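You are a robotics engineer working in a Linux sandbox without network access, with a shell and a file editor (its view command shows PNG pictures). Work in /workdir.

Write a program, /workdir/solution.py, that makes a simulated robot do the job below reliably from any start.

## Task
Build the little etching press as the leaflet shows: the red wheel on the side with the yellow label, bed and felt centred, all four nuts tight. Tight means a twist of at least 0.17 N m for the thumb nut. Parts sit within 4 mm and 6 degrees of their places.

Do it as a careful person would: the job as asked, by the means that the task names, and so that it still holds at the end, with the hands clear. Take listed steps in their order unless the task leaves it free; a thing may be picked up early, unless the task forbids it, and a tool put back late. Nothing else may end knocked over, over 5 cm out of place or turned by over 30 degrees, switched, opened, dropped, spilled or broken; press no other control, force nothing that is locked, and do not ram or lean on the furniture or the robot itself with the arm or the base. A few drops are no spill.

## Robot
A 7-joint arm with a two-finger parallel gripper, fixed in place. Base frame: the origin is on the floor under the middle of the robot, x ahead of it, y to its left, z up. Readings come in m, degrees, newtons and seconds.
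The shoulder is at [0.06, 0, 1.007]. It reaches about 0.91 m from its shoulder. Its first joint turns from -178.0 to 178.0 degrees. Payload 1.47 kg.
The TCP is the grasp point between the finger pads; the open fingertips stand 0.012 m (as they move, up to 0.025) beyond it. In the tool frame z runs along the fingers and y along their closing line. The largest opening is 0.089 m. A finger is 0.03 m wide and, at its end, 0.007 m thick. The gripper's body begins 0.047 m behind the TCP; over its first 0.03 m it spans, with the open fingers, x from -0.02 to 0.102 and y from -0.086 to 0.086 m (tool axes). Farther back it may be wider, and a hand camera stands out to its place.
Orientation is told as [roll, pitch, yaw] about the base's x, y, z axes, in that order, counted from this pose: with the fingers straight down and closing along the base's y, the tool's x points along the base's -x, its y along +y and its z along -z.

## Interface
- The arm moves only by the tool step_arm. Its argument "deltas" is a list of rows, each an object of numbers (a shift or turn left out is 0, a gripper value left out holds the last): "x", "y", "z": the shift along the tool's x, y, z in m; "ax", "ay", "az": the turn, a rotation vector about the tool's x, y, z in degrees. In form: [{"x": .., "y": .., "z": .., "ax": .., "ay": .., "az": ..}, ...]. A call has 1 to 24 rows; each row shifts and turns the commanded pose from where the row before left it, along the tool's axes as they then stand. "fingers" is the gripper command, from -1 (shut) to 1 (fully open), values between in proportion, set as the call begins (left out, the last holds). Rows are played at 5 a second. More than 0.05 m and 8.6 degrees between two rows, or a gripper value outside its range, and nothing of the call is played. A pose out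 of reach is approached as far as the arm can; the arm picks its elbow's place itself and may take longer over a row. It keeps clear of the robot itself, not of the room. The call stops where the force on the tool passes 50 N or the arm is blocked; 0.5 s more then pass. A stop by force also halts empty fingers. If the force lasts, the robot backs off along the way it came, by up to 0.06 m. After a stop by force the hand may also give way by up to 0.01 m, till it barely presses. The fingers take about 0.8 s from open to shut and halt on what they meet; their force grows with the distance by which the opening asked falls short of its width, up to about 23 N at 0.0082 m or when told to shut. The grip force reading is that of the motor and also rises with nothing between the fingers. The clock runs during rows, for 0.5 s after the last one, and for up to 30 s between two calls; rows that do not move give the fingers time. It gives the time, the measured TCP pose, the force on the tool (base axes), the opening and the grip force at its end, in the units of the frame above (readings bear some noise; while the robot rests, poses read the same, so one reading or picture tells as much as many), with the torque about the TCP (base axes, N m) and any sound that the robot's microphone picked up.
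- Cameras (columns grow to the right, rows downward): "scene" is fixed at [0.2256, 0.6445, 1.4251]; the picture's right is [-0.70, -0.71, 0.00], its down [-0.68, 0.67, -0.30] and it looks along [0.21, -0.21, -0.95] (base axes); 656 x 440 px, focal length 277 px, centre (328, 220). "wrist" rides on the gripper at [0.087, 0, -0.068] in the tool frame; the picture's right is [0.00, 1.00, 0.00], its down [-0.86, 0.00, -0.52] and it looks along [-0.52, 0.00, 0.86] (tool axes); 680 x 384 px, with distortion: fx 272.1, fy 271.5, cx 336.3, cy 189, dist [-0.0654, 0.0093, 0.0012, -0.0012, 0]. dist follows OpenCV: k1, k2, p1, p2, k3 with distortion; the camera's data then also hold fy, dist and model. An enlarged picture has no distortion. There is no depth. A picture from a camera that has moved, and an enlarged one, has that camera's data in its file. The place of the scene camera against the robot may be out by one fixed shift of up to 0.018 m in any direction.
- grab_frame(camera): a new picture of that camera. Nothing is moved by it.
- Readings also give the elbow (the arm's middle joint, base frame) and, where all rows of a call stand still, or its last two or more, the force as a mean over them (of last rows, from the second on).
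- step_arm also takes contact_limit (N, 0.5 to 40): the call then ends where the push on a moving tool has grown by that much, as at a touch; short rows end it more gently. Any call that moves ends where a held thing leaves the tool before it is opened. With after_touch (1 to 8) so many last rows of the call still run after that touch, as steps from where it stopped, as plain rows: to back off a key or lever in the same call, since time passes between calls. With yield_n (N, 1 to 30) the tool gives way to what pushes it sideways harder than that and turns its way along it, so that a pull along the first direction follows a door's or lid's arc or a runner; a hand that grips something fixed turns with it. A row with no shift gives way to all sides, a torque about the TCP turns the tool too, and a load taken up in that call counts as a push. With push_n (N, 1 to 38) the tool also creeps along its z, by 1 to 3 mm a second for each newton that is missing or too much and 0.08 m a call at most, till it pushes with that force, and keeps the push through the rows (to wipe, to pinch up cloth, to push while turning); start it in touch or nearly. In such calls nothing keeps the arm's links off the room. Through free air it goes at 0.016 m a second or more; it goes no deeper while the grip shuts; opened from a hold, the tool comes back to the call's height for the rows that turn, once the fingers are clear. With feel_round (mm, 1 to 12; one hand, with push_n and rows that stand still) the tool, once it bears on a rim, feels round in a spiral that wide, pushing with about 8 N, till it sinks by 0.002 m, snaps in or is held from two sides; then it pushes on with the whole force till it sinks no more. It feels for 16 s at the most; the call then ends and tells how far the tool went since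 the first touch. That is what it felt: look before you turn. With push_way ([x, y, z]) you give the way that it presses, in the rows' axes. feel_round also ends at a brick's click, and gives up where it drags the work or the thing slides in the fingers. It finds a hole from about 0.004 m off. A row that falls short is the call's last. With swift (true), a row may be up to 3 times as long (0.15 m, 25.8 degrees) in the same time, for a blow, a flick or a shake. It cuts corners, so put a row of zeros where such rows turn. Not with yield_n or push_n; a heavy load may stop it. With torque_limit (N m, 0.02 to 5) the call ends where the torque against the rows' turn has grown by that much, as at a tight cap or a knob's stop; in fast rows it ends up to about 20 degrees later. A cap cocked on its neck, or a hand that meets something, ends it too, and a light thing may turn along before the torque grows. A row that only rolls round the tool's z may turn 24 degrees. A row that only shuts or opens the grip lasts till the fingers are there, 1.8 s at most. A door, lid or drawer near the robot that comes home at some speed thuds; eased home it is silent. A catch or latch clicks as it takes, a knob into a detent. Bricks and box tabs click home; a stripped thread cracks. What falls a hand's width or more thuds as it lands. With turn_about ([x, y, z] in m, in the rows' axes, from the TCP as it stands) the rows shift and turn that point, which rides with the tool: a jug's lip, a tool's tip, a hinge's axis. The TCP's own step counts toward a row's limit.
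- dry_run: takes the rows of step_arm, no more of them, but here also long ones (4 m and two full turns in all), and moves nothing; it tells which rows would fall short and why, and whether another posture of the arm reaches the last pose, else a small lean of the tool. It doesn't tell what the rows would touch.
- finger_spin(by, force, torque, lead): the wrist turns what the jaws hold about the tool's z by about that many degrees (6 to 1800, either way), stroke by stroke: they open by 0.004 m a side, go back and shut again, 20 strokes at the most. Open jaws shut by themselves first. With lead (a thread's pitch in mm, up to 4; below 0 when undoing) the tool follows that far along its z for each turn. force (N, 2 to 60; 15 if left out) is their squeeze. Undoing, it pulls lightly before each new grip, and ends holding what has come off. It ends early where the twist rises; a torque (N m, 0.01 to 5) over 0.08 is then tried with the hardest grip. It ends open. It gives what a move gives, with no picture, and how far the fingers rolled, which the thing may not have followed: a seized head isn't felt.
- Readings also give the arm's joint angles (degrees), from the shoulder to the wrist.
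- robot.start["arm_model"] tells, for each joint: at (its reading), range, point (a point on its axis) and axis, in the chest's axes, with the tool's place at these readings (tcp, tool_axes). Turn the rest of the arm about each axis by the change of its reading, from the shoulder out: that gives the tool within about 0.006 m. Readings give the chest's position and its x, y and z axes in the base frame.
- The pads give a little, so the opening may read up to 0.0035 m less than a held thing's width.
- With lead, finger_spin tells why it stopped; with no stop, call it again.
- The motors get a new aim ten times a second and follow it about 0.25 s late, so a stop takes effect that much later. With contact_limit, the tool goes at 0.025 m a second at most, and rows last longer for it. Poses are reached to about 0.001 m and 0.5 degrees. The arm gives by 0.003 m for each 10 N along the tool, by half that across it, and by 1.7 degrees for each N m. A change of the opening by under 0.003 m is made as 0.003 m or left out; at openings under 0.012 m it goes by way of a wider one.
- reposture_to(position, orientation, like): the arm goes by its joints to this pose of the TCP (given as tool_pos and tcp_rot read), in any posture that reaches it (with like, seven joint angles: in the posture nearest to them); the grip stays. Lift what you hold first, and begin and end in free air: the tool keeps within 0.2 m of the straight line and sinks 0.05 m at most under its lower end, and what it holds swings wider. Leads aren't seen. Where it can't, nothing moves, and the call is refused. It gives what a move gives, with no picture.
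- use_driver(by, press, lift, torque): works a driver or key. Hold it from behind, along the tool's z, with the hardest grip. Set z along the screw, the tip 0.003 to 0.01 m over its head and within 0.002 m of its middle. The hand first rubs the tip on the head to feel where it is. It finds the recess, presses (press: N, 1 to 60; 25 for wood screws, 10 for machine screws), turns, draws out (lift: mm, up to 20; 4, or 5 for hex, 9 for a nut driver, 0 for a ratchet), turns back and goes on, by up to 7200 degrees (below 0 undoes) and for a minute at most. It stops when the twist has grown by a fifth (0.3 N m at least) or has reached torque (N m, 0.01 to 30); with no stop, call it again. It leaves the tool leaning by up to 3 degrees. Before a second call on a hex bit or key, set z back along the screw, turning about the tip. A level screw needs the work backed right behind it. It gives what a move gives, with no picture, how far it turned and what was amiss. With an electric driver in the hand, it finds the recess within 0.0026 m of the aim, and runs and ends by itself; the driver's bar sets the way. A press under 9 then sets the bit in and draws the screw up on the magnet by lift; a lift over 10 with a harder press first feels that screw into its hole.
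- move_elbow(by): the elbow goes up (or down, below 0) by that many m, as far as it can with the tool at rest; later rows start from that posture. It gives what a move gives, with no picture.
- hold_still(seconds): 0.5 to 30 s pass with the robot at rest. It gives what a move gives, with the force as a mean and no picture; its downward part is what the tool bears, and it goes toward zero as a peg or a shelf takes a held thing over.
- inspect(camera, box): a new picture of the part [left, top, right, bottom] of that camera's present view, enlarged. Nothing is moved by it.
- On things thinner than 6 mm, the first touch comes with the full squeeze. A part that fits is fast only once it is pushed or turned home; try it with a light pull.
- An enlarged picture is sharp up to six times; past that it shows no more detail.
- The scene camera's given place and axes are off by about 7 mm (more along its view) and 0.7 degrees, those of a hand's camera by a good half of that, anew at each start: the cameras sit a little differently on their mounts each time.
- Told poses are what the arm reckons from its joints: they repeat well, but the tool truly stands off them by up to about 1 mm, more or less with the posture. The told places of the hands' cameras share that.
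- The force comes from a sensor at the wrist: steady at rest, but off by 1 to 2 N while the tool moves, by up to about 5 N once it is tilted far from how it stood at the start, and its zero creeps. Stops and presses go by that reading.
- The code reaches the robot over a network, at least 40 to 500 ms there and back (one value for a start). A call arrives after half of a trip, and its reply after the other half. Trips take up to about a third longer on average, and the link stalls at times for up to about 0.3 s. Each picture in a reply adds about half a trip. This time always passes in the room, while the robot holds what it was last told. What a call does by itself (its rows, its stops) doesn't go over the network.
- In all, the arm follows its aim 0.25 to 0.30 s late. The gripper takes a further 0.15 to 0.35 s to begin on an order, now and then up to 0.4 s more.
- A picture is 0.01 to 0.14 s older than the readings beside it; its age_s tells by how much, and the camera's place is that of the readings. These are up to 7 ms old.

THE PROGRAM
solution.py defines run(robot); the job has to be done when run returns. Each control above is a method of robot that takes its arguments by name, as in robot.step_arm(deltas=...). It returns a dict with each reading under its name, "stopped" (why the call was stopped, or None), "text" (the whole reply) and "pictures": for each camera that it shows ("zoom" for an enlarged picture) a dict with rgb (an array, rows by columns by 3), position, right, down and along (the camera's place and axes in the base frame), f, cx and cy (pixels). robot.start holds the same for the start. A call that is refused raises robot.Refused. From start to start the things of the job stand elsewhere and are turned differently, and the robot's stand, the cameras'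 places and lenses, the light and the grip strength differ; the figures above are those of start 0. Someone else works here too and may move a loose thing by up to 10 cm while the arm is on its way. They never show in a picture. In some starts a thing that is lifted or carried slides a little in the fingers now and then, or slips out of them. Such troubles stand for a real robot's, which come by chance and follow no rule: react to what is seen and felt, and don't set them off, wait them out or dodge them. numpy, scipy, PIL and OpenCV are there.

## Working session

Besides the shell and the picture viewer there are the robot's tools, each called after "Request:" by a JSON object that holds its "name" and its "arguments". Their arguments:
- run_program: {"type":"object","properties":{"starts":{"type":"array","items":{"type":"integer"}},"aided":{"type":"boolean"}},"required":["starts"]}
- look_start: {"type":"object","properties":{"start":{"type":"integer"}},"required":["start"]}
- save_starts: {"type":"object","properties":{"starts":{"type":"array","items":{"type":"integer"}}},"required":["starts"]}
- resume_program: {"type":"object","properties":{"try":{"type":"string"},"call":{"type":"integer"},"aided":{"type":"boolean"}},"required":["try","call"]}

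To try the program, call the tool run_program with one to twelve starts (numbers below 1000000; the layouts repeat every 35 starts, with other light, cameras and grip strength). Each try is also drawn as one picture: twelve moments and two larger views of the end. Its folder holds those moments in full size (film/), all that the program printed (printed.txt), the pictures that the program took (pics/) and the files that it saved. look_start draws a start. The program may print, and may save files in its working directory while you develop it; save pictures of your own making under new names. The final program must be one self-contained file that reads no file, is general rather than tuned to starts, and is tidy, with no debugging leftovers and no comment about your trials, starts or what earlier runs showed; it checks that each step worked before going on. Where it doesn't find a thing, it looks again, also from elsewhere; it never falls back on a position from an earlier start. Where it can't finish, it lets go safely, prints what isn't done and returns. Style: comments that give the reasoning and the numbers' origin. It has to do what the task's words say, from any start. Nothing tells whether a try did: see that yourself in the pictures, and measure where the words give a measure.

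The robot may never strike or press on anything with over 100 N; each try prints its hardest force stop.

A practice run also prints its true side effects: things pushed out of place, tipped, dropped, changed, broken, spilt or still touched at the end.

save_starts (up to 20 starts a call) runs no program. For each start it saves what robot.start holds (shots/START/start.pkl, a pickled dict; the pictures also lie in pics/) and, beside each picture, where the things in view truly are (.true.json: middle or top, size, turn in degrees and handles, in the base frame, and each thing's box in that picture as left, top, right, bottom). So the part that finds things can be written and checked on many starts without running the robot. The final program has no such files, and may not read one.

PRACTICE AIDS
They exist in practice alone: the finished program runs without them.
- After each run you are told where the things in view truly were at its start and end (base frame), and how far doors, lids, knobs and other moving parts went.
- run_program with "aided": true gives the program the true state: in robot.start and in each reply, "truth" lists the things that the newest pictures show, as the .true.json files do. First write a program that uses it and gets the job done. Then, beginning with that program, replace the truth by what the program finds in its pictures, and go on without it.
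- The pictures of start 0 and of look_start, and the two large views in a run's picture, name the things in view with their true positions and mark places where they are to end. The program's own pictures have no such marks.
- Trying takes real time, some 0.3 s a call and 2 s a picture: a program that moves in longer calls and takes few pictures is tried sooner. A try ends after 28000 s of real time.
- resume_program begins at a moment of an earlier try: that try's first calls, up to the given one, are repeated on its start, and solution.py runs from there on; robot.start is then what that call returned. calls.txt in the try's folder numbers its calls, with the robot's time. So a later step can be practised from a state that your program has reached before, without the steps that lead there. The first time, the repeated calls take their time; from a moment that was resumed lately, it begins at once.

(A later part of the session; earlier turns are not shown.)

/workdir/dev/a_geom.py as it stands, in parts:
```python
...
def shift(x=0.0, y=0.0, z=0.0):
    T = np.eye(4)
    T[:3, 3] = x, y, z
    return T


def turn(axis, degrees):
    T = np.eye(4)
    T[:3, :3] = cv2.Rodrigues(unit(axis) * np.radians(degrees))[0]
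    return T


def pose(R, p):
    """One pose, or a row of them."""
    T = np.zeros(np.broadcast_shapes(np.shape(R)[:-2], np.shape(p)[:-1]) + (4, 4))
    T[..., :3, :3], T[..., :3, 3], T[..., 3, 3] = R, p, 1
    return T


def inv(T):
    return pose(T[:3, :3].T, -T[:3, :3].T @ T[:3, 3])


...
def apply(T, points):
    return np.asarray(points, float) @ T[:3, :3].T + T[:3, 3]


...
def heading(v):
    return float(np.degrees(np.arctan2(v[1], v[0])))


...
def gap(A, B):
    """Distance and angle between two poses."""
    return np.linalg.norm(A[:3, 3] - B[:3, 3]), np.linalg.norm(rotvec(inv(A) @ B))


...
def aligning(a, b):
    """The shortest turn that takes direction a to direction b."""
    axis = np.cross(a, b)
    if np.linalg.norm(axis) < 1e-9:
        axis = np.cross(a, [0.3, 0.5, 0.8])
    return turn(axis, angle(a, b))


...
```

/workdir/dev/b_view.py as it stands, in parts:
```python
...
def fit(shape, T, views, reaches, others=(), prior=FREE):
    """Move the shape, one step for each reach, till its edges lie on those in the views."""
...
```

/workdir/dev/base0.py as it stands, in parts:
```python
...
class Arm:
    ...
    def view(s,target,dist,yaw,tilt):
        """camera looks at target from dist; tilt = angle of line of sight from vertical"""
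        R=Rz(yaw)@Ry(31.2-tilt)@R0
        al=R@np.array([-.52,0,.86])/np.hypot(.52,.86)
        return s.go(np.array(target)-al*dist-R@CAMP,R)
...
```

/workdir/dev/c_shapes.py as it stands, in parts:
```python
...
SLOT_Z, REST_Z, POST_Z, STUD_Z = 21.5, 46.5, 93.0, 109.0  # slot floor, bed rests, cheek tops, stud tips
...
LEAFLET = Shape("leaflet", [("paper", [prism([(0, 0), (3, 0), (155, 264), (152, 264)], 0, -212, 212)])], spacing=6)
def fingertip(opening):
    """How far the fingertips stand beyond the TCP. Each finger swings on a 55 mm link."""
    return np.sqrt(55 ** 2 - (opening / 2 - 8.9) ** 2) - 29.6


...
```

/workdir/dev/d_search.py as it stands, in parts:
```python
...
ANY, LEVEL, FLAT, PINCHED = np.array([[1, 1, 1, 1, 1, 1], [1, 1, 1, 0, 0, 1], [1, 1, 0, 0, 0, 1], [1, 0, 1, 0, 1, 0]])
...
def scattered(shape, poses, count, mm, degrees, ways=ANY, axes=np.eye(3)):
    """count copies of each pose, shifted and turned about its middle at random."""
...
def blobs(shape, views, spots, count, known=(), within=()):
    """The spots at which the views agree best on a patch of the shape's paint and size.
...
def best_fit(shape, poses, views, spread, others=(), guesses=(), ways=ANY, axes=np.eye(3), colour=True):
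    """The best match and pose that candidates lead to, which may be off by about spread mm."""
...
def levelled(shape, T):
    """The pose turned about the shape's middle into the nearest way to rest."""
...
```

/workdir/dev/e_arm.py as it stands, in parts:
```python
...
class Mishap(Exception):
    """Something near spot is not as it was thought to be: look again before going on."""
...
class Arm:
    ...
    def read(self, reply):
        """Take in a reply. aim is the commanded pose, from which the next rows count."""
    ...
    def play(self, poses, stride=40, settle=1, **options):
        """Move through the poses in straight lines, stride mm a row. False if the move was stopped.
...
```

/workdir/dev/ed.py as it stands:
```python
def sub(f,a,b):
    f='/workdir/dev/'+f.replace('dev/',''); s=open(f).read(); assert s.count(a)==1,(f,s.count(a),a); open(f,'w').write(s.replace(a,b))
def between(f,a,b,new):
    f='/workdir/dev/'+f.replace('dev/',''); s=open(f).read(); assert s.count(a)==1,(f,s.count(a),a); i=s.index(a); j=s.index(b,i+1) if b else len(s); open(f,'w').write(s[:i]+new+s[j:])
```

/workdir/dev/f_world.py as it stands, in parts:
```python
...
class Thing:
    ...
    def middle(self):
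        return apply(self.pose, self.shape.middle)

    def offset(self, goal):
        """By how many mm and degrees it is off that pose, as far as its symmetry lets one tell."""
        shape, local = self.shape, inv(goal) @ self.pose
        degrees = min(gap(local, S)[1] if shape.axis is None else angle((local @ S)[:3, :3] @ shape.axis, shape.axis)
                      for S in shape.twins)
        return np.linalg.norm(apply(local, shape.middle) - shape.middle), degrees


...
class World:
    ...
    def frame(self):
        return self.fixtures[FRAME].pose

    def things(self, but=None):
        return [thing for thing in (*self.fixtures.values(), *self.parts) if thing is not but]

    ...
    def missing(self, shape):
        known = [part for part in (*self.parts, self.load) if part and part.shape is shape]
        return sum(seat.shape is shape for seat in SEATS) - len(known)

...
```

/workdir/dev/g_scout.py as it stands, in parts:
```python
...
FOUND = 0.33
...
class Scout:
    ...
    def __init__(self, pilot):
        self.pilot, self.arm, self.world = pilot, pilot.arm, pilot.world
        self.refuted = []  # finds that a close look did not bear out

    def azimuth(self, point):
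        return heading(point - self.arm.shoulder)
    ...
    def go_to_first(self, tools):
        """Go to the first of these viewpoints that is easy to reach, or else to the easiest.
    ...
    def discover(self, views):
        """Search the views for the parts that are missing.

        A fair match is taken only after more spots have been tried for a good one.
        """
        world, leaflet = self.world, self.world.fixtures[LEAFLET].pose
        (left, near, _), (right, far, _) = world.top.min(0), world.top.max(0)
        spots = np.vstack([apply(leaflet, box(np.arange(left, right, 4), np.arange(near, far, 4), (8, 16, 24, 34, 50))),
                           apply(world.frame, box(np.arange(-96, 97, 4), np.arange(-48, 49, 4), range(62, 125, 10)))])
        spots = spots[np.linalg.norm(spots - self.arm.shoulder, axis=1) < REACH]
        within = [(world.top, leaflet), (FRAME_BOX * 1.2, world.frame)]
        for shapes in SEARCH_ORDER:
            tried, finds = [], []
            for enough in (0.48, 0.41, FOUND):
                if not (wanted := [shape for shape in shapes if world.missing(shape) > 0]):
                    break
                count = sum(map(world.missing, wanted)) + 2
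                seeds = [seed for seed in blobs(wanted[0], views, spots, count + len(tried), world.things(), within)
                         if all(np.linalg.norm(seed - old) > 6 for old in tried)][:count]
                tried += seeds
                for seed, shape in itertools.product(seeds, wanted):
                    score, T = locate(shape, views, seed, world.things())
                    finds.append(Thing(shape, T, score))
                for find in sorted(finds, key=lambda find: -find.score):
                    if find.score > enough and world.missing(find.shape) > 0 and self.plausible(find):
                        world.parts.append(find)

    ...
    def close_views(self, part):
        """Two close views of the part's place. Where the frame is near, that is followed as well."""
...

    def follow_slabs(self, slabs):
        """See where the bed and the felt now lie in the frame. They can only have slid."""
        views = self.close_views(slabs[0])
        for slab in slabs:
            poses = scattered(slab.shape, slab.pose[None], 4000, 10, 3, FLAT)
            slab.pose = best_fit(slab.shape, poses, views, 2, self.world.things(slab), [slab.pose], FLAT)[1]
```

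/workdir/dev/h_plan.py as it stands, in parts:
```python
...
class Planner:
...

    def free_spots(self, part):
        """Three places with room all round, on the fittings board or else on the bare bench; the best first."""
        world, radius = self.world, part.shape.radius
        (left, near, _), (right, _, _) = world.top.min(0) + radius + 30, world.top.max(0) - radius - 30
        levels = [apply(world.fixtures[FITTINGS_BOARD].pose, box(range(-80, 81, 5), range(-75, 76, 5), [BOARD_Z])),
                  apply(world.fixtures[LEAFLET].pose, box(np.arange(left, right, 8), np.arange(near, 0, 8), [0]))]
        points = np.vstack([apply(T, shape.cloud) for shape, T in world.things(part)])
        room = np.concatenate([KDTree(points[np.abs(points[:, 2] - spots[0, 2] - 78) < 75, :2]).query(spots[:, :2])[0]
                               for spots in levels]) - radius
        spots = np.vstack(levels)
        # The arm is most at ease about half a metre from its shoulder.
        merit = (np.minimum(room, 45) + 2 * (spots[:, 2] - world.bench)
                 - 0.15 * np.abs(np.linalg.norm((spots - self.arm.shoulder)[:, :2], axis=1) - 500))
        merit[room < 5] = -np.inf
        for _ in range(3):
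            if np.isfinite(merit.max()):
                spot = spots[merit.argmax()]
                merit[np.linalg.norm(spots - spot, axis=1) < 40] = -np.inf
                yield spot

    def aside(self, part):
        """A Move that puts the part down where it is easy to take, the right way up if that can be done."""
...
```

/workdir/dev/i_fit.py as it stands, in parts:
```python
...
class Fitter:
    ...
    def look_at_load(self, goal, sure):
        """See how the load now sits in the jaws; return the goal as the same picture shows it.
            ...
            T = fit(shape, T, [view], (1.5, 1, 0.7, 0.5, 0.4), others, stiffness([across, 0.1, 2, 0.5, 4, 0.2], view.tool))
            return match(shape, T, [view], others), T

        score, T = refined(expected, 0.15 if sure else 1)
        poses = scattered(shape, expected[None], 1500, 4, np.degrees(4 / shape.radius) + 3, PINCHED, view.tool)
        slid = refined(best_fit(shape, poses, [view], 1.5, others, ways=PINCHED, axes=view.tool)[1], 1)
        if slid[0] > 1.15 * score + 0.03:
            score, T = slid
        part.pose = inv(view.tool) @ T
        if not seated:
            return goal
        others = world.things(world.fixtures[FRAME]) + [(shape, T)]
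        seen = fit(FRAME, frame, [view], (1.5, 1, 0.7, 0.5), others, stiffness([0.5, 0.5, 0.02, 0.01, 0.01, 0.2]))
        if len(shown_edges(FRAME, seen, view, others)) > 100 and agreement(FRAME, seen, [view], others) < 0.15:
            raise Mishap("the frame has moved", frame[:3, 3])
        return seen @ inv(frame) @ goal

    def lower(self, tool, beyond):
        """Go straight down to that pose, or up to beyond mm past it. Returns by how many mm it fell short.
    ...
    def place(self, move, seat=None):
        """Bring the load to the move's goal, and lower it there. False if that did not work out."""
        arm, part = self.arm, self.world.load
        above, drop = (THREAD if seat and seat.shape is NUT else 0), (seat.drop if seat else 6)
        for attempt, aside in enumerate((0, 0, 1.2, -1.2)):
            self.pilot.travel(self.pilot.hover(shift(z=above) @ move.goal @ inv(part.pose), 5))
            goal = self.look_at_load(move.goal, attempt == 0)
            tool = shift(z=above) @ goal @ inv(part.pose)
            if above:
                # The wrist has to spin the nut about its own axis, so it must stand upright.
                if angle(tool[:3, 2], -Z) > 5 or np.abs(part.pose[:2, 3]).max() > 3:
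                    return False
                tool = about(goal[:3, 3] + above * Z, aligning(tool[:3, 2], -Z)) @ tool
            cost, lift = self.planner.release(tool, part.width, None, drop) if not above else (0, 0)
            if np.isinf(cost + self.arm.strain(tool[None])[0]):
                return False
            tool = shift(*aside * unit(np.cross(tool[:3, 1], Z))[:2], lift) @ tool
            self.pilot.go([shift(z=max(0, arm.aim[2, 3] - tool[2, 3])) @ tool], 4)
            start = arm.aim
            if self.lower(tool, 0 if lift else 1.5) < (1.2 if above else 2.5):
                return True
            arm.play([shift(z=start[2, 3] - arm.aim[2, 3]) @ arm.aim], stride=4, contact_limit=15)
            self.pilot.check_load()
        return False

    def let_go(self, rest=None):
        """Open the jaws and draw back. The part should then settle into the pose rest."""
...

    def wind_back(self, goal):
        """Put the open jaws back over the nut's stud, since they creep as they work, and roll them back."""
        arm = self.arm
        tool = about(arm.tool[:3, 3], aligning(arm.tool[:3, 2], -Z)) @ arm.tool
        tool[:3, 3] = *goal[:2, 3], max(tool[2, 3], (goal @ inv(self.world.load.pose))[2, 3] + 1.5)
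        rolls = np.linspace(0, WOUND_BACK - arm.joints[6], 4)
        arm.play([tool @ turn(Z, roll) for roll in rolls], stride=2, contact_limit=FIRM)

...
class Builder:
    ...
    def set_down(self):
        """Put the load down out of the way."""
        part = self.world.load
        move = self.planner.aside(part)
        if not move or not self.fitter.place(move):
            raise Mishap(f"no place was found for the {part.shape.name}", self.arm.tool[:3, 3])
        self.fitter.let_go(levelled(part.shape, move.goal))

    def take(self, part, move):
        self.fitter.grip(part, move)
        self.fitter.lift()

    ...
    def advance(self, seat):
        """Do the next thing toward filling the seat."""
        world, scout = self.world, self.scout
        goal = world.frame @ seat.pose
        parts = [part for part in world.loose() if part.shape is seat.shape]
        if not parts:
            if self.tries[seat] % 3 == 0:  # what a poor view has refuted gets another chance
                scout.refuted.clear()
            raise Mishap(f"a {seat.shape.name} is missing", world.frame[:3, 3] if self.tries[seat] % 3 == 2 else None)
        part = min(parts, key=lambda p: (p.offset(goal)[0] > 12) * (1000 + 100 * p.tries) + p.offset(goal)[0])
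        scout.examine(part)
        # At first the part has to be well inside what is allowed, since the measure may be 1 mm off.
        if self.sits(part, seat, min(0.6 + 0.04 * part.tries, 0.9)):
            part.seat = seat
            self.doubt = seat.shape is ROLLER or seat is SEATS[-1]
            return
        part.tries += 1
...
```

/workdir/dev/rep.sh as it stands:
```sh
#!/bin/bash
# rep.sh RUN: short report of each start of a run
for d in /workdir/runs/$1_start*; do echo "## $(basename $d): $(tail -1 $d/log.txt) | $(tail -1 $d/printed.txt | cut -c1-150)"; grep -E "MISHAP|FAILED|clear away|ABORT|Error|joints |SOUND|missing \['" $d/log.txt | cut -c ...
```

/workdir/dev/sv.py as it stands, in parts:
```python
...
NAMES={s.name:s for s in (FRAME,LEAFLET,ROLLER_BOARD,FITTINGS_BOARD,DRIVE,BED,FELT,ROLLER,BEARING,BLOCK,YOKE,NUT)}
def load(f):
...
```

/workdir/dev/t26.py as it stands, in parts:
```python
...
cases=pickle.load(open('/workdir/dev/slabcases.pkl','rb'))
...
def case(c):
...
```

```bash
cd /workdir && cat > /tmp/e1.py <<'EOF'
exec(open('/workdir/dev/ed.py').read())
between('g_scout.py','    def follow_slabs(self, slabs):',None,'''    def follow_slabs(self, slabs):
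        """See where the bed and the felt now lie in the frame. They can only have slid.

        The felt's end is easily mistaken for the bed's, 30 mm on, so the longer
        a slide is, the better it has to fit.
        """
        views = self.close_views(slabs[0])
        for slab in slabs:
            shape, local, others = slab.shape, inv(self.world.frame) @ slab.pose, self.world.things(slab)
            flat = self.world.frame @ shift(*local[:2, 3]) @ slab.seat.pose @ turn(Z, heading(local[:3, 0]))
            finds = [best_fit(shape, scattered(shape, (flat @ shift(x))[None], 500, 3, 3, FLAT), views, 1.5, others,
                              [flat], FLAT) for x in range(-24, 25, 12)]
            slab.pose = max(finds, key=lambda find: find[0] * (1 - gap(find[1], flat)[0] / 100))[1]
''')
sub('g_scout.py','''        self.refuted = []  # finds that a close look did not bear out
''','''        self.refuted = []  # finds that a close look did not bear out
        self.sought = None  # a shape that is needed, and that the usual search has not turned up
''')
between('g_scout.py','        A fair match is taken only after','        world, leaflet = self.world','''        A fair match is taken only after more spots have been tried for a good one. A part
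        that is sought in vain may lie on one of like colour, so those are searched last.
        """
''')
between('g_scout.py','            for enough in (0.48, 0.41, FOUND):','                tried += seeds','''            for enough, anywhere in [(0.48, False), (0.41, False), (FOUND, False)] + [(FOUND, True)] * (self.sought in shapes):
                if not (wanted := [shape for shape in shapes if world.missing(shape) > 0]):
                    break
                count = sum(map(world.missing, wanted)) + (8 if anywhere else 2)
                known = [world.fixtures[LEAFLET]] if anywhere else world.things()
                seeds = [seed for seed in blobs(wanted[0], views, spots, count + len(tried), known, within)
                         if all(np.linalg.norm(seed - old) > 6 for old in tried)][:count]
''')
sub('i_fit.py','''            raise Mishap(f"a {seat.shape.name} is missing"''','''            scout.sought = seat.shape
            raise Mishap(f"a {seat.shape.name} is missing"''')
sub('i_fit.py','''        part.pose = inv(view.tool) @ T
        if not seated:''','''        part.pose, part.score = inv(view.tool) @ T, score
        if not seated:''')
sub('i_fit.py','''            goal = self.look_at_load(move.goal, attempt == 0)
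''','''            goal = self.look_at_load(move.goal, attempt == 0)
            if part.score < FOUND:
                return False
''')
sub('i_fit.py','''    def wind_back(self, goal):''','''    def unload(self):
        """Put the load down in the roomiest place by touch alone, however it may hang in the jaws."""
        arm, world, part = self.arm, self.world, self.world.load
        spot, high = next(self.planner.free_spots(part, -np.inf)), world.bench + STUD_Z + 2 * part.shape.radius + 30
        arm.play([shift(z=max(0, high - arm.aim[2, 3])) @ arm.aim], stride=4, contact_limit=15)
        upright = pose((aligning(arm.aim[:3, 2], -Z) @ arm.aim)[:3, :3], (*spot[:2], high))
        self.scout.go_to_first([upright @ turn(Z, roll) for roll in (0, 60, -60, 120, -120, 180)])
        self.lower(shift(z=spot[2] + fingertip(part.width) + 1 - arm.aim[2, 3]) @ arm.aim, 0)
        self.let_go()
        world.parts.remove(part)

    def wind_back(self, goal):''')
between('i_fit.py','        move = self.planner.aside(part)\n        if not move or not self.fitter.place(move):','    def take(self','''        move = part.score >= FOUND and self.planner.aside(part)
        if move and self.fitter.place(move):
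            return self.fitter.let_go(levelled(part.shape, move.goal))
        self.doubt = True
        self.fitter.unload()
        raise Mishap(f"the {part.shape.name} had to be put down by touch")

''')
sub('h_plan.py','''    def free_spots(self, part):
        """Three places with room all round, on the fittings board or else on the bare bench; the best first."""''','''    def free_spots(self, part, least=5):
        """Three places with least mm of room all round, on the fittings board or else on the bare bench; the best first."""''')
sub('h_plan.py','merit[room < 5] = -np.inf','merit[room < least] = -np.inf')
EOF
python3 /tmp/e1.py && ./build.sh dev/x_debug.py && cat > dev/t30.py <<'EOF'
exec(open('/workdir/dev/t26.py').read().split("if __name__")[0])
bad=0
for c in cases[int(sys.argv[1])::2]:
    out=os.path.basename(c[0])+' '+c[3].split()[0]
    b,V,slabs=case(c); w=b.world; b.scout.close_views=lambda p:V
    t=time.time(); b.scout.follow_slabs(slabs); t=time.time()-t
    ref=[s.pose for s in slabs]
    out+=' %.1fs '%t+' '.join('%s %.1f'%((inv(w.frame)@s.pose)[:2,3],s.offset(w.frame@s.seat.pose)[1]) for s in slabs)
    for dx,dy in ((6,2),(-13,0),(22,-2)):
        for s,T in zip(slabs,ref): s.pose=T
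        slabs[1].pose=w.frame@shift(dx,dy)@inv(w.frame)@ref[1]
        b.scout.follow_slabs(slabs[1:]); out+=' | %.1f'%gap(slabs[1].pose,ref[1])[0]
    print(out,flush=True)
EOF
(python3 dev/t30.py 0 > /tmp/a0.txt & python3 dev/t30.py 1 > /tmp/a1.txt; wait); sort /tmp/a0.txt /tmp/a1.txt
```

```text
016_start16 1817 4.9s [ 0.5 -0.5] 0.0 [0.6 0.7] 0.0 | 0.0 | 0.0 | 0.0
016_start16 630 4.7s [ 0.4 -0.4] 0.0 [0.8 0.9] 0.2 | 0.0 | 0.0 | 0.0
016_start18 1721 4.3s [ 1.4 -0.9] 0.0 [ 0.1 -0.2] 0.4 | 0.1 | 27.8 | 28.3
016_start18 535 4.5s [ 1.6 -0.4] 0.0 [0.9 0.2] 0.2 | 0.3 | 0.0 | 27.5
016_start2 2186 4.4s [ 0.8 -0.2] 0.3 [3.3 0.2] 0.0 | 0.0 | 0.3 | 0.0
016_start2 839 4.3s [-0.2 -0.2] 0.4 [ 1.8 -0.5] 0.2 | 0.0 | 0.0 | 0.0
016_start4 1858 4.5s [-1.6 -0.4] 0.2 [-1.5 -0.2] 0.3 | 0.0 | 0.0 | 0.0
016_start4 686 4.4s [-0.8 -0.8] 0.0 [-0.8 -0.2] 0.4 | 0.0 | 0.0 | 0.1
016_start5 2023 4.3s [0.8 0.4] 0.2 [2.  0.9] 0.1 | 0.1 | 0.0 | 0.0
016_start5 683 4.4s [0.6 0.6] 0.2 [ 1.9 -0.2] 0.2 | 0.0 | 0.0 | 0.0
016_start7 1693 4.4s [-0.  -0.3] 0.2 [-0.4 -0. ] 0.1 | 0.0 | 0.0 | 0.0
016_start7 572 4.1s [ 0.1 -0.5] 0.1 [-0.2 -0.1] 0.1 | 0.0 | 0.0 | 0.0
016_start8 600 4.6s [0.3 0.1] 0.1 [1.2 0.6] 0.1 | 0.1 | 0.0 | 0.0
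016_start9 1771 5.1s [0.8 0.1] 0.5 [1.7 0.3] 0.4 | 0.1 | 0.1 | 0.1
016_start9 624 5.0s [ 0.7 -0. ] 0.2 [1.7 0.2] 0.2 | 0.0 | 0.0 | 0.0
017_start1 1803 5.0s [0.5 0.2] 0.2 [-0.7  1.4] 0.1 | 0.0 | 0.0 | 0.0
017_start1 600 4.9s [ 0.3 -0.1] 0.1 [-0.7  0.9] 0.3 | 0.0 | 0.0 | 0.0
017_start10 1826 4.8s [-0.1  0. ] 0.4 [0.4 0.6] 0.5 | 0.0 | 0.1 | 0.0
017_start10 548 4.8s [-0.3 -0.2] 0.2 [0.6 0.6] 0.5 | 0.0 | 0.0 | 0.0
017_start11 1742 4.8s [1.7 0.6] 0.2 [ 2.5 -0.3] 0.2 | 0.0 | 0.0 | 0.0
017_start11 551 5.0s [1.5 0.4] 0.0 [ 1.8 -0.6] 0.1 | 0.0 | 0.0 | 0.0
017_start12 1747 4.3s [-0.6 -0.4] 0.3 [-1.2 -0.2] 0.0 | 0.0 | 0.0 | 0.0
017_start12 600 4.7s [-1.8 -0.4] 0.0 [-1.4 -0. ] 0.2 | 0.0 | 0.0 | 0.0
017_start15 2421 4.7s [ 0.1 -0.5] 0.1 [ 0.9 -0.1] 0.0 | 0.0 | 0.0 | 0.0
017_start15 568 4.1s [0.2 0. ] 0.0 [ 1.1 -0.2] 0.0 | 0.0 | 0.0 | 27.4
017_start19 2003 4.2s [ 1.  -0.3] 0.1 [ 0.7 -0.1] 0.2 | 0.0 | 0.0 | 0.0
017_start19 789 4.7s [1.  0.1] 0.4 [0.6 0.3] 0.1 | 0.0 | 0.0 | 0.0
017_start3 1125 3.7s [-0.5 -0.2] 0.1 [ 1.3 -0.2] 0.4 | 0.0 | 0.0 | 0.0
017_start3 2118 4.3s [-0.6 -0.1] 0.1 [ 0.8 -0.1] 0.4 | 0.0 | 0.0 | 0.0
017_start3 713 4.4s [-0.9 -0.4] 0.0 [ 0.9 -0.3] 0.4 | 0.0 | 0.0 | 0.0
017_start8 3741 4.0s [-0.8 -0. ] 0.2 [ 0.7 -0.7] 0.1 | 0.0 | 0.0 | 0.0
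017_start8 620 4.6s [-1.2 -0.5] 0.2 [ 0.8 -0.6] 0.3 | 0.0 | 0.0 | 0.0
019_start15 1834 4.7s [ 0.7 -0.3] 0.3 [-0.9  0.5] 0.1 | 0.0 | 0.0 | 0.0
019_start15 553 4.8s [ 1.1 -0.1] 0.3 [-0.5  0.3] 0.0 | 0.0 | 0.1 | 0.0
019_start35 808 4.8s [0.2 0.5] 0.4 [ 0. -0.] 0.1 | 0.1 | 27.7 | 0.0
019_start35 965 4.6s [0.3 0.5] 0.4 [ 0.1 -0. ] 0.2 | 0.3 | 27.5 | 0.4
019_start44 1946 4.6s [0.4 0.5] 0.2 [0.5 0.6] 0.1 | 0.2 | 0.0 | 30.8
019_start44 705 4.4s [0.7 0.5] 0.3 [1.5 0.7] 0.2 | 0.1 | 0.1 | 26.9
019_start48 2086 4.4s [-0.1  0.3] 0.1 [-0.8 -1.1] 0.0 | 0.0 | 0.0 | 27.2
019_start48 681 4.6s [-0.4  0.7] 0.3 [-1.1 -1. ] 0.3 | 0.0 | 0.0 | 28.0
019_start49 1953 4.5s [-0.5 -0.5] 0.1 [-0.3 -0.6] 0.3 | 0.0 | 0.0 | 0.0
019_start49 622 4.6s [0.4 0.1] 0.2 [ 0.  -0.6] 0.7 | 0.1 | 0.0 | 0.1
019_start52 1860 5.4s [ 0.8 -0. ] 0.4 [-1.4  2.8] 2.9 | 0.0 | 0.0 | 0.0
019_start52 558 5.5s [ 1.  -0.1] 0.3 [-0.4  0.7] 0.1 | 0.0 | 0.0 | 0.0
019_start54 2236 5.3s [-1.6  0.1] 0.2 [1.  0.8] 0.2 | 0.0 | 0.0 | 0.0
019_start54 919 5.2s [-1.7 -0.3] 0.2 [0.5 0.3] 0.2 | 0.0 | 0.0 | 0.0
```

```bash
cd /workdir && cat > dev/t31.py <<'EOF'
exec(open('/workdir/dev/sv.py').read())
np.set_printoptions(suppress=True,precision=1,linewidth=200)
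# is a part found again that lies in the frame?
for f in sorted(glob.glob(sys.argv[1])):
    for shape in [NAMES[n] for n in sys.argv[2:]]:
        D,V,b=load(f); w=b.world
        old=[p for p in w.parts if p.shape is shape and np.linalg.norm((p.middle-w.frame[:3,3])[:2])<60]
        if old: w.parts.remove(old[0])
        elif not w.missing(shape): continue
        out=f[len('runs/'):]+' '+shape.name+' on top: %s'%bool(old and [p for p in w.parts if p.seat and p.middle[2]>old[0].middle[2]+3])
        for sought in (None,shape):
            b.scout.sought=sought; n=len(w.parts); t=time.time(); b.scout.discover(V)
            out+=' | %.0fs '%(time.time()-t)+' '.join('%s %.2f %s'%(p.shape.name,p.score,apply(inv(w.frame),p.middle)) for p in w.parts[n:])
            if not w.missing(shape): break
        print(out,flush=True)
EOF
python3 dev/t31.py 'runs/019_start35/d04*update.pkl' felt & python3 dev/t31.py 'runs/017_start[13]*/d0[2-4]*update.pkl' felt; wait
```

```text
017_start1/d047_update.pkl felt on top: True | 4s  | 12s felt 0.48 [36.1  5.8 61.5]
019_start35/d044_update.pkl felt on top: False | 3s  | 27s felt 0.44 [ 0.5  0.2 53.3]
017_start10/d043_update.pkl felt on top: True | 5s  | 18s 
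017_start11/d042_update.pkl felt on top: True | 9s  | 19s 
017_start3/d030_update.pkl felt on top: True | 0s  | 13s felt 0.35 [29.3 -0.1 53.9]
019_start35/d046_update.pkl felt on top: False | 14s  | 36s felt 0.41 [ 0.6  0.1 53.2]
017_start3/d045_update.pkl felt on top: True | 0s  | 18s felt 0.53 [ 0.7  0.1 53.6]
019_start35/d048_update.pkl felt on top: False | 16s  | 35s felt 0.47 [ 0.4  0.1 53.2]
```

Request:
{"name": "run_program", "arguments": {"starts": [35,41,44,43,37,40,42,51], "aided": true}}

```text
start 35: the program ran to its end; ended at 2106 s after 701 calls; force stops 0; side effects: none; picture: runs/020_start35/film.png
truly, at the start (base frame, m): press frame middle [0.364, 0.51, 0.795], turned 133.0 degrees; drive roller middle [0.233, 0.589, 0.778], turned -45.0 degrees; press bed middle [0.217, 0.74, 0.76], turned -45.0 degrees; felt pad middle [0.131, 0.7, 0.758], turned -62.0 degrees; top roller middle [0.144, 0.613, 0.761], turned -31.0 degrees; brass bearing middle [0.46, 0.431, 0.748], turned -36.0 degrees; pressure block middle [0.486, 0.374, 0.756], turned -68.0 degrees; yoke bar middle [0.547, 0.41, 0.761], turned -45.0 degrees; brass bearing middle [0.519, 0.344, 0.756], turned -45.0 degrees; pressure block middle [0.628, 0.199, 0.748], turned -163.0 degrees; yoke bar middle [0.622, 0.335, 0.761], turned -45.0 degrees; thumb nut middle [0.434, 0.336, 0.755], turned -45.0 degrees; thumb nut middle [0.467, 0.278, 0.755], turned 97.0 degrees; thumb nut middle [0.514, 0.249, 0.755], turned -4.0 degrees; thumb nut middle [0.586, 0.224, 0.755], turned 79.0 degrees; fittings board middle [0.535, 0.323, 0.748], turned -45.0 degrees
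truly, at the end (base frame, m): press frame middle [0.363, 0.51, 0.795], turned 133.0 degrees; drive roller middle [0.37, 0.516, 0.774], turned 133.0 degrees; press bed middle [0.363, 0.51, 0.79], turned -47.0 degrees; felt pad middle [0.362, 0.511, 0.794], turned 133.0 degrees; top roller middle [0.364, 0.511, 0.809], turned -47.0 degrees; pressure block middle [0.337, 0.485, 0.824], turned -47.0 degrees; yoke bar middle [0.337, 0.484, 0.837], turned -47.0 degrees; brass bearing middle [0.39, 0.535, 0.77], turned 133.0 degrees; pressure block middle [0.39, 0.535, 0.824], turned -47.0 degrees; yoke bar middle [0.39, 0.536, 0.837], turned -46.0 degrees; thumb nut middle [0.318, 0.504, 0.849], turned 117.0 degrees; thumb nut middle [0.409, 0.516, 0.849], turned -81.0 degrees; thumb nut middle [0.372, 0.555, 0.849], turned 177.0 degrees; thumb nut middle [0.355, 0.465, 0.849], turned -97.0 degrees; press leaflet middle [0.525, 0.652, 0.873], turned -45.0 degrees; roller board middle [0.189, 0.669, 0.756], turned -45.0 degrees
Looking again: the felt would not go in.
Looking again: the thumb nut slipped from the jaws.
The press is built.

start 41: the program ran to its end; ended at 2147 s after 717 calls; force stops 0; side effects: none; picture: runs/020_start41/film.png
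truly, at the start (base frame, m): press frame middle [0.371, 0.429, 0.795], turned -45.0 degrees; drive roller middle [0.19, 0.465, 0.778], turned -48.0 degrees; press bed middle [0.182, 0.617, 0.76], turned -48.0 degrees; felt pad middle [0.084, 0.569, 0.758], turned -48.0 degrees; top roller middle [0.146, 0.501, 0.77], turned -48.0 degrees; brass bearing middle [0.343, 0.265, 0.748], turned -166.0 degrees; pressure block middle [0.537, 0.228, 0.756], turned -152.0 degrees; yoke bar middle [0.512, 0.304, 0.761], turned -45.0 degrees; brass bearing middle [0.484, 0.237, 0.756], turned -45.0 degrees; pressure block middle [0.582, 0.088, 0.748], turned -152.0 degrees; yoke bar middle [0.587, 0.229, 0.761], turned -45.0 degrees; thumb nut middle [0.485, 0.165, 0.755], turned -40.0 degrees; thumb nut middle [0.455, 0.199, 0.755], turned 84.0 degrees; thumb nut middle [0.411, 0.311, 0.752], turned 41.0 degrees; thumb nut middle [0.643, 0.106, 0.747], turned 127.0 degrees; roller board middle [0.15, 0.548, 0.756], turned -48.0 degrees
truly, at the end (base frame, m): press frame middle [0.371, 0.429, 0.795], turned -45.0 degrees; drive roller middle [0.364, 0.421, 0.774], turned -45.0 degrees; press bed middle [0.372, 0.428, 0.79], turned 136.0 degrees; felt pad middle [0.371, 0.43, 0.794], turned 136.0 degrees; top roller middle [0.372, 0.429, 0.809], turned -45.0 degrees; brass bearing middle [0.345, 0.403, 0.77], turned -45.0 degrees; pressure block middle [0.397, 0.455, 0.824], turned 135.0 degrees; yoke bar middle [0.397, 0.456, 0.837], turned -45.0 degrees; pressure block middle [0.345, 0.403, 0.824], turned -45.0 degrees; yoke bar middle [0.345, 0.402, 0.837], turned -45.0 degrees; thumb nut middle [0.326, 0.422, 0.849], turned 4.0 degrees; thumb nut middle [0.416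, 0.437, 0.849], turned 42.0 degrees; thumb nut middle [0.378, 0.475, 0.849], turned -38.0 degrees; thumb nut middle [0.364, 0.384, 0.849], turned -109.0 degrees; press leaflet middle [0.497, 0.535, 0.873], turned -45.0 degrees; roller board middle [0.151, 0.548, 0.756], turned -48.0 degrees
Looking again: the bearing slipped from the jaws.
Looking again: the bearing has been moved.
Looking again: the bearing slipped from the jaws.
The press is built.

start 44: the program ran to its end; ended at 1898 s after 561 calls; force stops 0; side effects: none; picture: runs/020_start44/film.png
truly, at the start (base frame, m): press frame middle [0.329, 0.526, 0.795], turned -41.0 degrees; drive roller middle [0.171, 0.586, 0.778], turned -43.0 degrees; press bed middle [0.151, 0.737, 0.76], turned -43.0 degrees; felt pad middle [0.107, 0.634, 0.798], turned 133.0 degrees; top roller middle [0.107, 0.64, 0.761], turned -41.0 degrees; brass bearing middle [0.305, 0.366, 0.748], turned -17.0 degrees; pressure block middle [0.494, 0.295, 0.756], turned 22.0 degrees; yoke bar middle [0.477, 0.41, 0.761], turned -45.0 degrees; brass bearing middle [0.448, 0.344, 0.756], turned -45.0 degrees; pressure block middle [0.63, 0.384, 0.748], turned 87.0 degrees; yoke bar middle [0.552, 0.335, 0.761], turned -45.0 degrees; thumb nut middle [0.366, 0.37, 0.755], turned -62.0 degrees; thumb nut middle [0.402, 0.298, 0.755], turned -45.0 degrees; thumb nut middle [0.44, 0.26, 0.755], turned -45.0 degrees; thumb nut middle [0.498, 0.218, 0.755], turned -10.0 degrees; fittings board middle [0.465, 0.323, 0.748], turned -45.0 degrees
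truly, at the end (base frame, m): press frame middle [0.329, 0.526, 0.795], turned -41.0 degrees; drive roller middle [0.323, 0.519, 0.774], turned -41.0 degrees; press bed middle [0.33, 0.526, 0.79], turned 139.0 degrees; felt pad middle [0.331, 0.526, 0.794], turned 139.0 degrees; top roller middle [0.33, 0.526, 0.809], turned -41.0 degrees; brass bearing middle [0.354, 0.554, 0.77], turned 139.0 degrees; pressure block middle [0.354, 0.554, 0.824], turned -41.0 degrees; yoke bar middle [0.354, 0.554, 0.837], turned -42.0 degrees; brass bearing middle [0.305, 0.498, 0.77], turned -41.0 degrees; pressure block middle [0.305, 0.498, 0.824], turned 139.0 degrees; yoke bar middle [0.305, 0.498, 0.837], turned -41.0 degrees; thumb nut middle [0.374, 0.536, 0.849], turned 28.0 degrees; thumb nut middle [0.284, 0.516, 0.849], turned 53.0 degrees; thumb nut middle [0.325, 0.48, 0.849], turned 54.0 degrees; thumb nut middle [0.333, 0.572, 0.849], turned 31.0 degrees; press leaflet middle [0.382, 0.73, 0.873], turned -45.0 degrees
The press is built.

start 43: the program ran to its end; ended at 1921 s after 580 calls; force stops 0; side effects: none; picture: runs/020_start43/film.png
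truly, at the start (base frame, m): press frame middle [0.226, 0.4, 0.795], turned -148.0 degrees; drive roller middle [0.13, 0.476, 0.778], turned -48.0 degrees; press bed middle [0.123, 0.628, 0.76], turned -48.0 degrees; felt pad middle [0.025, 0.579, 0.758], turned -48.0 degrees; top roller middle [0.086, 0.511, 0.77], turned -48.0 degrees; brass bearing middle [0.27, 0.26, 0.748], turned -27.0 degrees; pressure block middle [0.442, 0.213, 0.756], turned -135.0 degrees; yoke bar middle [0.441, 0.304, 0.761], turned -45.0 degrees; brass bearing middle [0.496, 0.206, 0.756], turned -49.0 degrees; pressure block middle [0.514, 0.071, 0.748], turned 47.0 degrees; yoke bar middle [0.516, 0.229, 0.761], turned -45.0 degrees; thumb nut middle [0.328, 0.23, 0.755], turned -45.0 degrees; thumb nut middle [0.337, 0.306, 0.752], turned -132.0 degrees; thumb nut middle [0.385, 0.202, 0.755], turned -141.0 degrees; thumb nut middle [0.549, 0.109, 0.747], turned -144.0 degrees; roller board middle [0.091, 0.558, 0.756], turned -48.0 degrees
truly, at the end (base frame, m): press frame middle [0.226, 0.4, 0.795], turned -148.0 degrees; drive roller middle [0.22, 0.41, 0.774], turned -148.0 degrees; press bed middle [0.227, 0.4, 0.79], turned 32.0 degrees; felt pad middle [0.227, 0.401, 0.794], turned -148.0 degrees; top roller middle [0.227, 0.4, 0.809], turned 32.0 degrees; brass bearing middle [0.246, 0.369, 0.77], turned -148.0 degrees; pressure block middle [0.246, 0.368, 0.824], turned -148.0 degrees; yoke bar middle [0.246, 0.369, 0.837], turned 31.0 degrees; brass bearing middle [0.207, 0.432, 0.77], turned -148.0 degrees; pressure block middle [0.207, 0.431, 0.824], turned 32.0 degrees; yoke bar middle [0.207, 0.431, 0.837], turned 31.0 degrees; thumb nut middle [0.223,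 0.354, 0.849], turned -20.0 degrees; thumb nut middle [0.269, 0.383, 0.849], turned -129.0 degrees; thumb nut middle [0.23, 0.446, 0.849], turned -99.0 degrees; thumb nut middle [0.184, 0.417, 0.849], turned -24.0 degrees; press leaflet middle [0.419, 0.546, 0.873], turned -45.0 degrees
The press is built.

start 37: the program ran to its end; ended at 1860 s after 539 calls; force stops 0; side effects: none; picture: runs/020_start37/film.png
truly, at the start (base frame, m): press frame middle [0.261, 0.361, 0.795], turned 24.0 degrees; drive roller middle [0.162, 0.448, 0.778], turned -45.0 degrees; press bed middle [0.147, 0.599, 0.76], turned -45.0 degrees; felt pad middle [0.051, 0.546, 0.758], turned -45.0 degrees; top roller middle [0.085, 0.453, 0.766], turned 130.0 degrees; brass bearing middle [0.412, 0.239, 0.756], turned -45.0 degrees; pressure block middle [0.485, 0.165, 0.756], turned -45.0 degrees; yoke bar middle [0.477, 0.269, 0.761], turned -45.0 degrees; brass bearing middle [0.448, 0.202, 0.756], turned -45.0 degrees; pressure block middle [0.538, 0.16, 0.756], turned 51.0 degrees; yoke bar middle [0.552, 0.194, 0.761], turned -45.0 degrees; thumb nut middle [0.31, 0.216, 0.747], turned 174.0 degrees; thumb nut middle [0.347, 0.246, 0.747], turned 132.0 degrees; thumb nut middle [0.414, 0.137, 0.755], turned -166.0 degrees; thumb nut middle [0.638, 0.135, 0.747], turned 43.0 degrees; fittings board middle [0.465, 0.182, 0.748], turned -45.0 degrees
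truly, at the end (base frame, m): press frame middle [0.261, 0.361, 0.795], turned 24.0 degrees; drive roller middle [0.265, 0.35, 0.774], turned 24.0 degrees; press bed middle [0.263, 0.361, 0.79], turned 24.0 degrees; felt pad middle [0.262, 0.361, 0.794], turned -156.0 degrees; top roller middle [0.26, 0.36, 0.809], turned -156.0 degrees; pressure block middle [0.246, 0.394, 0.824], turned -157.0 degrees; yoke bar middle [0.246, 0.394, 0.837], turned 24.0 degrees; brass bearing middle [0.275, 0.327, 0.77], turned 24.0 degrees; pressure block middle [0.276, 0.326, 0.824], turned 24.0 degrees; yoke bar middle [0.276, 0.326, 0.837], turned -156.0 degrees; thumb nut middle [0.251, 0.316, 0.849], turned -41.0 degrees; thumb nut middle [0.27, 0.405, 0.849], turned -93.0 degrees; thumb nut middle [0.3, 0.338, 0.849], turned 29.0 degrees; thumb nut middle [0.221, 0.384, 0.849], turned 134.0 degrees; press leaflet middle [0.47, 0.499, 0.873], turned -44.0 degrees; roller board middle [0.118, 0.528, 0.756], turned -45.0 degrees
The press is built.

start 40: the program ran to its end; ended at 2354 s after 732 calls; force stops 0; side effects: none; picture: runs/020_start40/film.png
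truly, at the start (base frame, m): press frame middle [0.318, 0.458, 0.795], turned -50.0 degrees; drive roller middle [0.166, 0.523, 0.778], turned -43.0 degrees; press bed middle [0.146, 0.674, 0.76], turned -43.0 degrees; felt pad middle [0.052, 0.618, 0.758], turned -43.0 degrees; top roller middle [0.061, 0.548, 0.761], turned 68.0 degrees; brass bearing middle [0.408, 0.323, 0.756], turned 145.0 degrees; pressure block middle [0.5, 0.23, 0.756], turned 143.0 degrees; yoke bar middle [0.477, 0.339, 0.761], turned -45.0 degrees; brass bearing middle [0.45, 0.294, 0.756], turned 96.0 degrees; pressure block middle [0.61, 0.227, 0.753], turned 114.0 degrees; yoke bar middle [0.552, 0.264, 0.761], turned -45.0 degrees; thumb nut middle [0.364, 0.289, 0.755], turned -11.0 degrees; thumb nut middle [0.404, 0.203, 0.755], turned -109.0 degrees; thumb nut middle [0.467, 0.199, 0.755], turned 138.0 degrees; thumb nut middle [0.548, 0.083, 0.747], turned -129.0 degrees; roller board middle [0.12, 0.602, 0.756], turned -43.0 degrees
truly, at the end (base frame, m): press frame middle [0.318, 0.458, 0.795], turned -50.0 degrees; drive roller middle [0.31, 0.451, 0.774], turned -50.0 degrees; press bed middle [0.318, 0.457, 0.79], turned -50.0 degrees; felt pad middle [0.317, 0.458, 0.794], turned -49.0 degrees; top roller middle [0.318, 0.458, 0.809], turned -50.0 degrees; pressure block middle [0.346, 0.482, 0.824], turned -50.0 degrees; yoke bar middle [0.346, 0.482, 0.837], turned -50.0 degrees; brass bearing middle [0.346, 0.481, 0.77], turned 130.0 degrees; pressure block middle [0.29, 0.434, 0.824], turned -50.0 degrees; yoke bar middle [0.29, 0.434, 0.837], turned -50.0 degrees; thumb nut middle [0.364, 0.461, 0.849], turned 86.0 degrees; thumb nut middle [0.272, 0.454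, 0.849], turned -149.0 degrees; thumb nut middle [0.307, 0.413, 0.849], turned -95.0 degrees; thumb nut middle [0.329, 0.502, 0.849], turned 75.0 degrees; press leaflet middle [0.454, 0.581, 0.873], turned -45.0 degrees; roller board middle [0.12, 0.602, 0.756], turned -43.0 degrees
Looking again: the bearing slipped from the jaws.
Looking again: the bearing slipped from the jaws.
Looking again: the drive roller slipped from the jaws.
The press is built.

start 42: the program ran to its end; ended at 1942 s after 610 calls; force stops 0; side effects: none; picture: runs/020_start42/film.png
truly, at the start (base frame, m): press frame middle [0.343, 0.46, 0.795], turned -43.0 degrees; drive roller middle [0.146, 0.437, 0.759], turned 129.0 degrees; press bed middle [0.142, 0.67, 0.76], turned -44.0 degrees; felt pad middle [0.047, 0.615, 0.758], turned -44.0 degrees; top roller middle [0.113, 0.551, 0.77], turned -44.0 degrees; brass bearing middle [0.467, 0.195, 0.756], turned -76.0 degrees; pressure block middle [0.518, 0.238, 0.756], turned 140.0 degrees; yoke bar middle [0.477, 0.339, 0.761], turned -45.0 degrees; brass bearing middle [0.479, 0.286, 0.756], turned -65.0 degrees; pressure block middle [0.677, 0.237, 0.748], turned -79.0 degrees; yoke bar middle [0.552, 0.264, 0.761], turned -45.0 degrees; thumb nut middle [0.364, 0.266, 0.755], turned -45.0 degrees; thumb nut middle [0.419, 0.212, 0.755], turned -98.0 degrees; thumb nut middle [0.349, 0.338, 0.747], turned -74.0 degrees; thumb nut middle [0.564, 0.117, 0.747], turned -42.0 degrees; press leaflet middle [0.424, 0.612, 0.873], turned -45.0 degrees
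truly, at the end (base frame, m): press frame middle [0.343, 0.46, 0.795], turned -43.0 degrees; drive roller middle [0.335, 0.452, 0.774], turned -43.0 degrees; press bed middle [0.343, 0.459, 0.79], turned -43.0 degrees; felt pad middle [0.343, 0.46, 0.794], turned -43.0 degrees; top roller middle [0.345, 0.46, 0.809], turned -43.0 degrees; pressure block middle [0.369, 0.487, 0.824], turned -43.0 degrees; yoke bar middle [0.369, 0.487, 0.837], turned -43.0 degrees; brass bearing middle [0.368, 0.487, 0.77], turned -43.0 degrees; pressure block middle [0.318, 0.432, 0.824], turned 137.0 degrees; yoke bar middle [0.318, 0.433, 0.837], turned -43.0 degrees; thumb nut middle [0.298, 0.451, 0.849], turned -36.0 degrees; thumb nut middle [0.338, 0.414, 0.849], turned -96.0 degrees; thumb nut middle [0.388, 0.468, 0.849], turned -35.0 degrees; thumb nut middle [0.349, 0.505, 0.849], turned -37.0 degrees; press leaflet middle [0.424, 0.612, 0.873], turned -45.0 degrees; fittings board middle [0.465, 0.252, 0.748], turned -45.0 degrees
Looking again: the jaws did not get the bearing.
Looking again: the yoke bar slipped from the jaws.
The press is built.

start 51: the program ran to its end; ended at 1840 s after 588 calls; force stops 0; side effects: none; picture: runs/020_start51/film.png
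truly, at the start (base frame, m): press frame middle [0.385, 0.453, 0.795], turned -42.0 degrees; drive roller middle [0.233, 0.518, 0.778], turned -45.0 degrees; press bed middle [0.217, 0.67, 0.76], turned -45.0 degrees; felt pad middle [0.122, 0.617, 0.758], turned -45.0 degrees; top roller middle [0.187, 0.552, 0.77], turned -45.0 degrees; brass bearing middle [0.482, 0.31, 0.756], turned -45.0 degrees; pressure block middle [0.516, 0.273, 0.756], turned -161.0 degrees; yoke bar middle [0.547, 0.339, 0.761], turned -45.0 degrees; brass bearing middle [0.641, 0.301, 0.755], turned -81.0 degrees; pressure block middle [0.619, 0.128, 0.748], turned 178.0 degrees; yoke bar middle [0.622, 0.264, 0.761], turned -45.0 degrees; thumb nut middle [0.46, 0.229, 0.755], turned 100.0 degrees; thumb nut middle [0.401, 0.314, 0.747], turned 111.0 degrees; thumb nut middle [0.511, 0.189, 0.755], turned -45.0 degrees; thumb nut middle [0.731, 0.264, 0.747], turned -42.0 degrees; fittings board middle [0.535, 0.252, 0.748], turned -45.0 degrees
truly, at the end (base frame, m): press frame middle [0.385, 0.453, 0.795], turned -42.0 degrees; drive roller middle [0.377, 0.445, 0.774], turned -41.0 degrees; press bed middle [0.385, 0.453, 0.79], turned -42.0 degrees; felt pad middle [0.383, 0.453, 0.794], turned 138.0 degrees; top roller middle [0.384, 0.453, 0.809], turned -42.0 degrees; pressure block middle [0.409, 0.481, 0.824], turned 138.0 degrees; yoke bar middle [0.409, 0.48, 0.837], turned -42.0 degrees; brass bearing middle [0.36, 0.426, 0.77], turned 138.0 degrees; pressure block middle [0.36, 0.426, 0.824], turned 138.0 degrees; yoke bar middle [0.36, 0.425, 0.837], turned -42.0 degrees; thumb nut middle [0.34, 0.444, 0.849], turned 175.0 degrees; thumb nut middle [0.43,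 0.463, 0.849], turned 157.0 degrees; thumb nut middle [0.38, 0.408, 0.849], turned 22.0 degrees; thumb nut middle [0.389, 0.499, 0.849], turned 171.0 degrees; press leaflet middle [0.525, 0.581, 0.873], turned -45.0 degrees; fittings board middle [0.535, 0.252, 0.748], turned -45.0 degrees
Looking again: the bearing slipped from the jaws.
The press is built.
```

```bash
cd /workdir; dev/rep.sh 020 | cut -c1-140; ls runs/020_start40 | grep -v -E "^[do][0-9]"; for s in 40 41 51; do grep -B4 "slipped" runs/020_start$s/log.txt | grep -E "plan|grip|slipped|in hand" | cut -c1-140; done
```

```text
## 020_start35:   2106 END cpu 240 MB 405 | The press is built.
   528   clear away top roller
   614   PLACE FAILED
   634 MISHAP in advance : the felt would not go in
  1111 MISHAP in check_load : the thumb nut slipped from the jaws
## 020_start37:   1860 END cpu 212 MB 403 | The press is built.
## 020_start40:   2354 END cpu 295 MB 408 | The press is built.
   148 MISHAP in check_load : the bearing slipped from the jaws
   203   clear away bearing
   297 MISHAP in check_load : the bearing slipped from the jaws
   439   clear away bearing
   610 MISHAP in check_load : the drive roller slipped from the jaws
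## 020_start41:   2147 END cpu 263 MB 400 | The press is built.
   129 MISHAP in check_load : the bearing slipped from the jaws
   169   clear away bearing
   188 MISHAP in grip : the bearing has been moved
   239   clear away bearing
   319 MISHAP in check_load : the bearing slipped from the jaws
   433   clear away bearing
  1136   clear away thumb nut
  1413   clear away thumb nut
## 020_start42:   1942 END cpu 214 MB 412 | The press is built.
   135 MISHAP in grip : the jaws did not get the bearing
   901 MISHAP in check_load : the yoke bar slipped from the jaws
## 020_start43:   1921 END cpu 213 MB 410 | The press is built.
   874   clear away thumb nut
  1632   clear away thumb nut
## 020_start44:   1898 END cpu 225 MB 422 | The press is built.
## 020_start51:   1840 END cpu 237 MB 409 | The press is built.
   207    SOUND heard: thud
   207 MISHAP in check_load : the bearing slipped from the jaws
  1558   clear away thumb nut
calls.txt
film
film.png
log.txt
pics
printed.txt
solution.py
   120   plan bearing 2 c3.9 w17 tip[-0.   0.   8.3] lean 0 0 lift 12
   141   grip 16.6 off [-0.17  0.53 -0.33] F [ 0.5 -0.1  0.8] j [  45.7   18.3   -2.6  127.7    0.9   33.8 -103. ]
   148 MISHAP in check_load : the bearing slipped from the jaws
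   272   plan bearing 2 c3.9 w17 tip[-0.   0.   8.3] lean 0 0 lift 12
   293   grip 16.6 off [-0.15  0.22 -0.19] F [0.2 0.  0.2] j [ 45.2  20.6  -8.1 124.3   4.8  35.6 -62.2]
   297 MISHAP in check_load : the bearing slipped from the jaws
   589   plan drive roller 24 c2.2 w26 tip[ 0.  -0.1 -6.5] lean 0 0 lift 0
   607   grip 25.9 off [ 0.11  0.57 -0.08] F [-0.1  0.4  0.1] j [ 70.   26.9   8.7 111.2  -6.3  42.2  35.5]
   610 MISHAP in check_load : the drive roller slipped from the jaws
   100   plan bearing 2 c4.0 w17 tip[-0.   0.   8.3] lean 0 0 lift 12
   124   grip 16.6 off [ 0.14  0.21 -0.14] F [ 0.3 -0.1  0.1] j [ 45.    7.1  -1.9 146.1   0.2  27.   28.9]
   129 MISHAP in check_load : the bearing slipped from the jaws
   296   plan bearing 2 c3.9 w17 tip[-0.   0.   8.3] lean 0 0 lift 12
   314   grip 16.6 off [-0.2   0.29 -0.44] F [0.1 0.2 0.5] j [ 35.   20.1  -5.8 124.9   3.6  35.2  71.7]
   319 MISHAP in check_load : the bearing slipped from the jaws
   180   plan bearing 2 c9.1 w17 tip[ 0.6  0.  16.3] lean 43 59 lift 2
   200   grip 17.3 off [-0.16 -0.18  0.49] F [-0.2 -0.3 -0.1] j [  8.8  61.3   7.   61.3  37.4  74.1 -83.1]
   207 MISHAP in check_load : the bearing slipped from the jaws
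```

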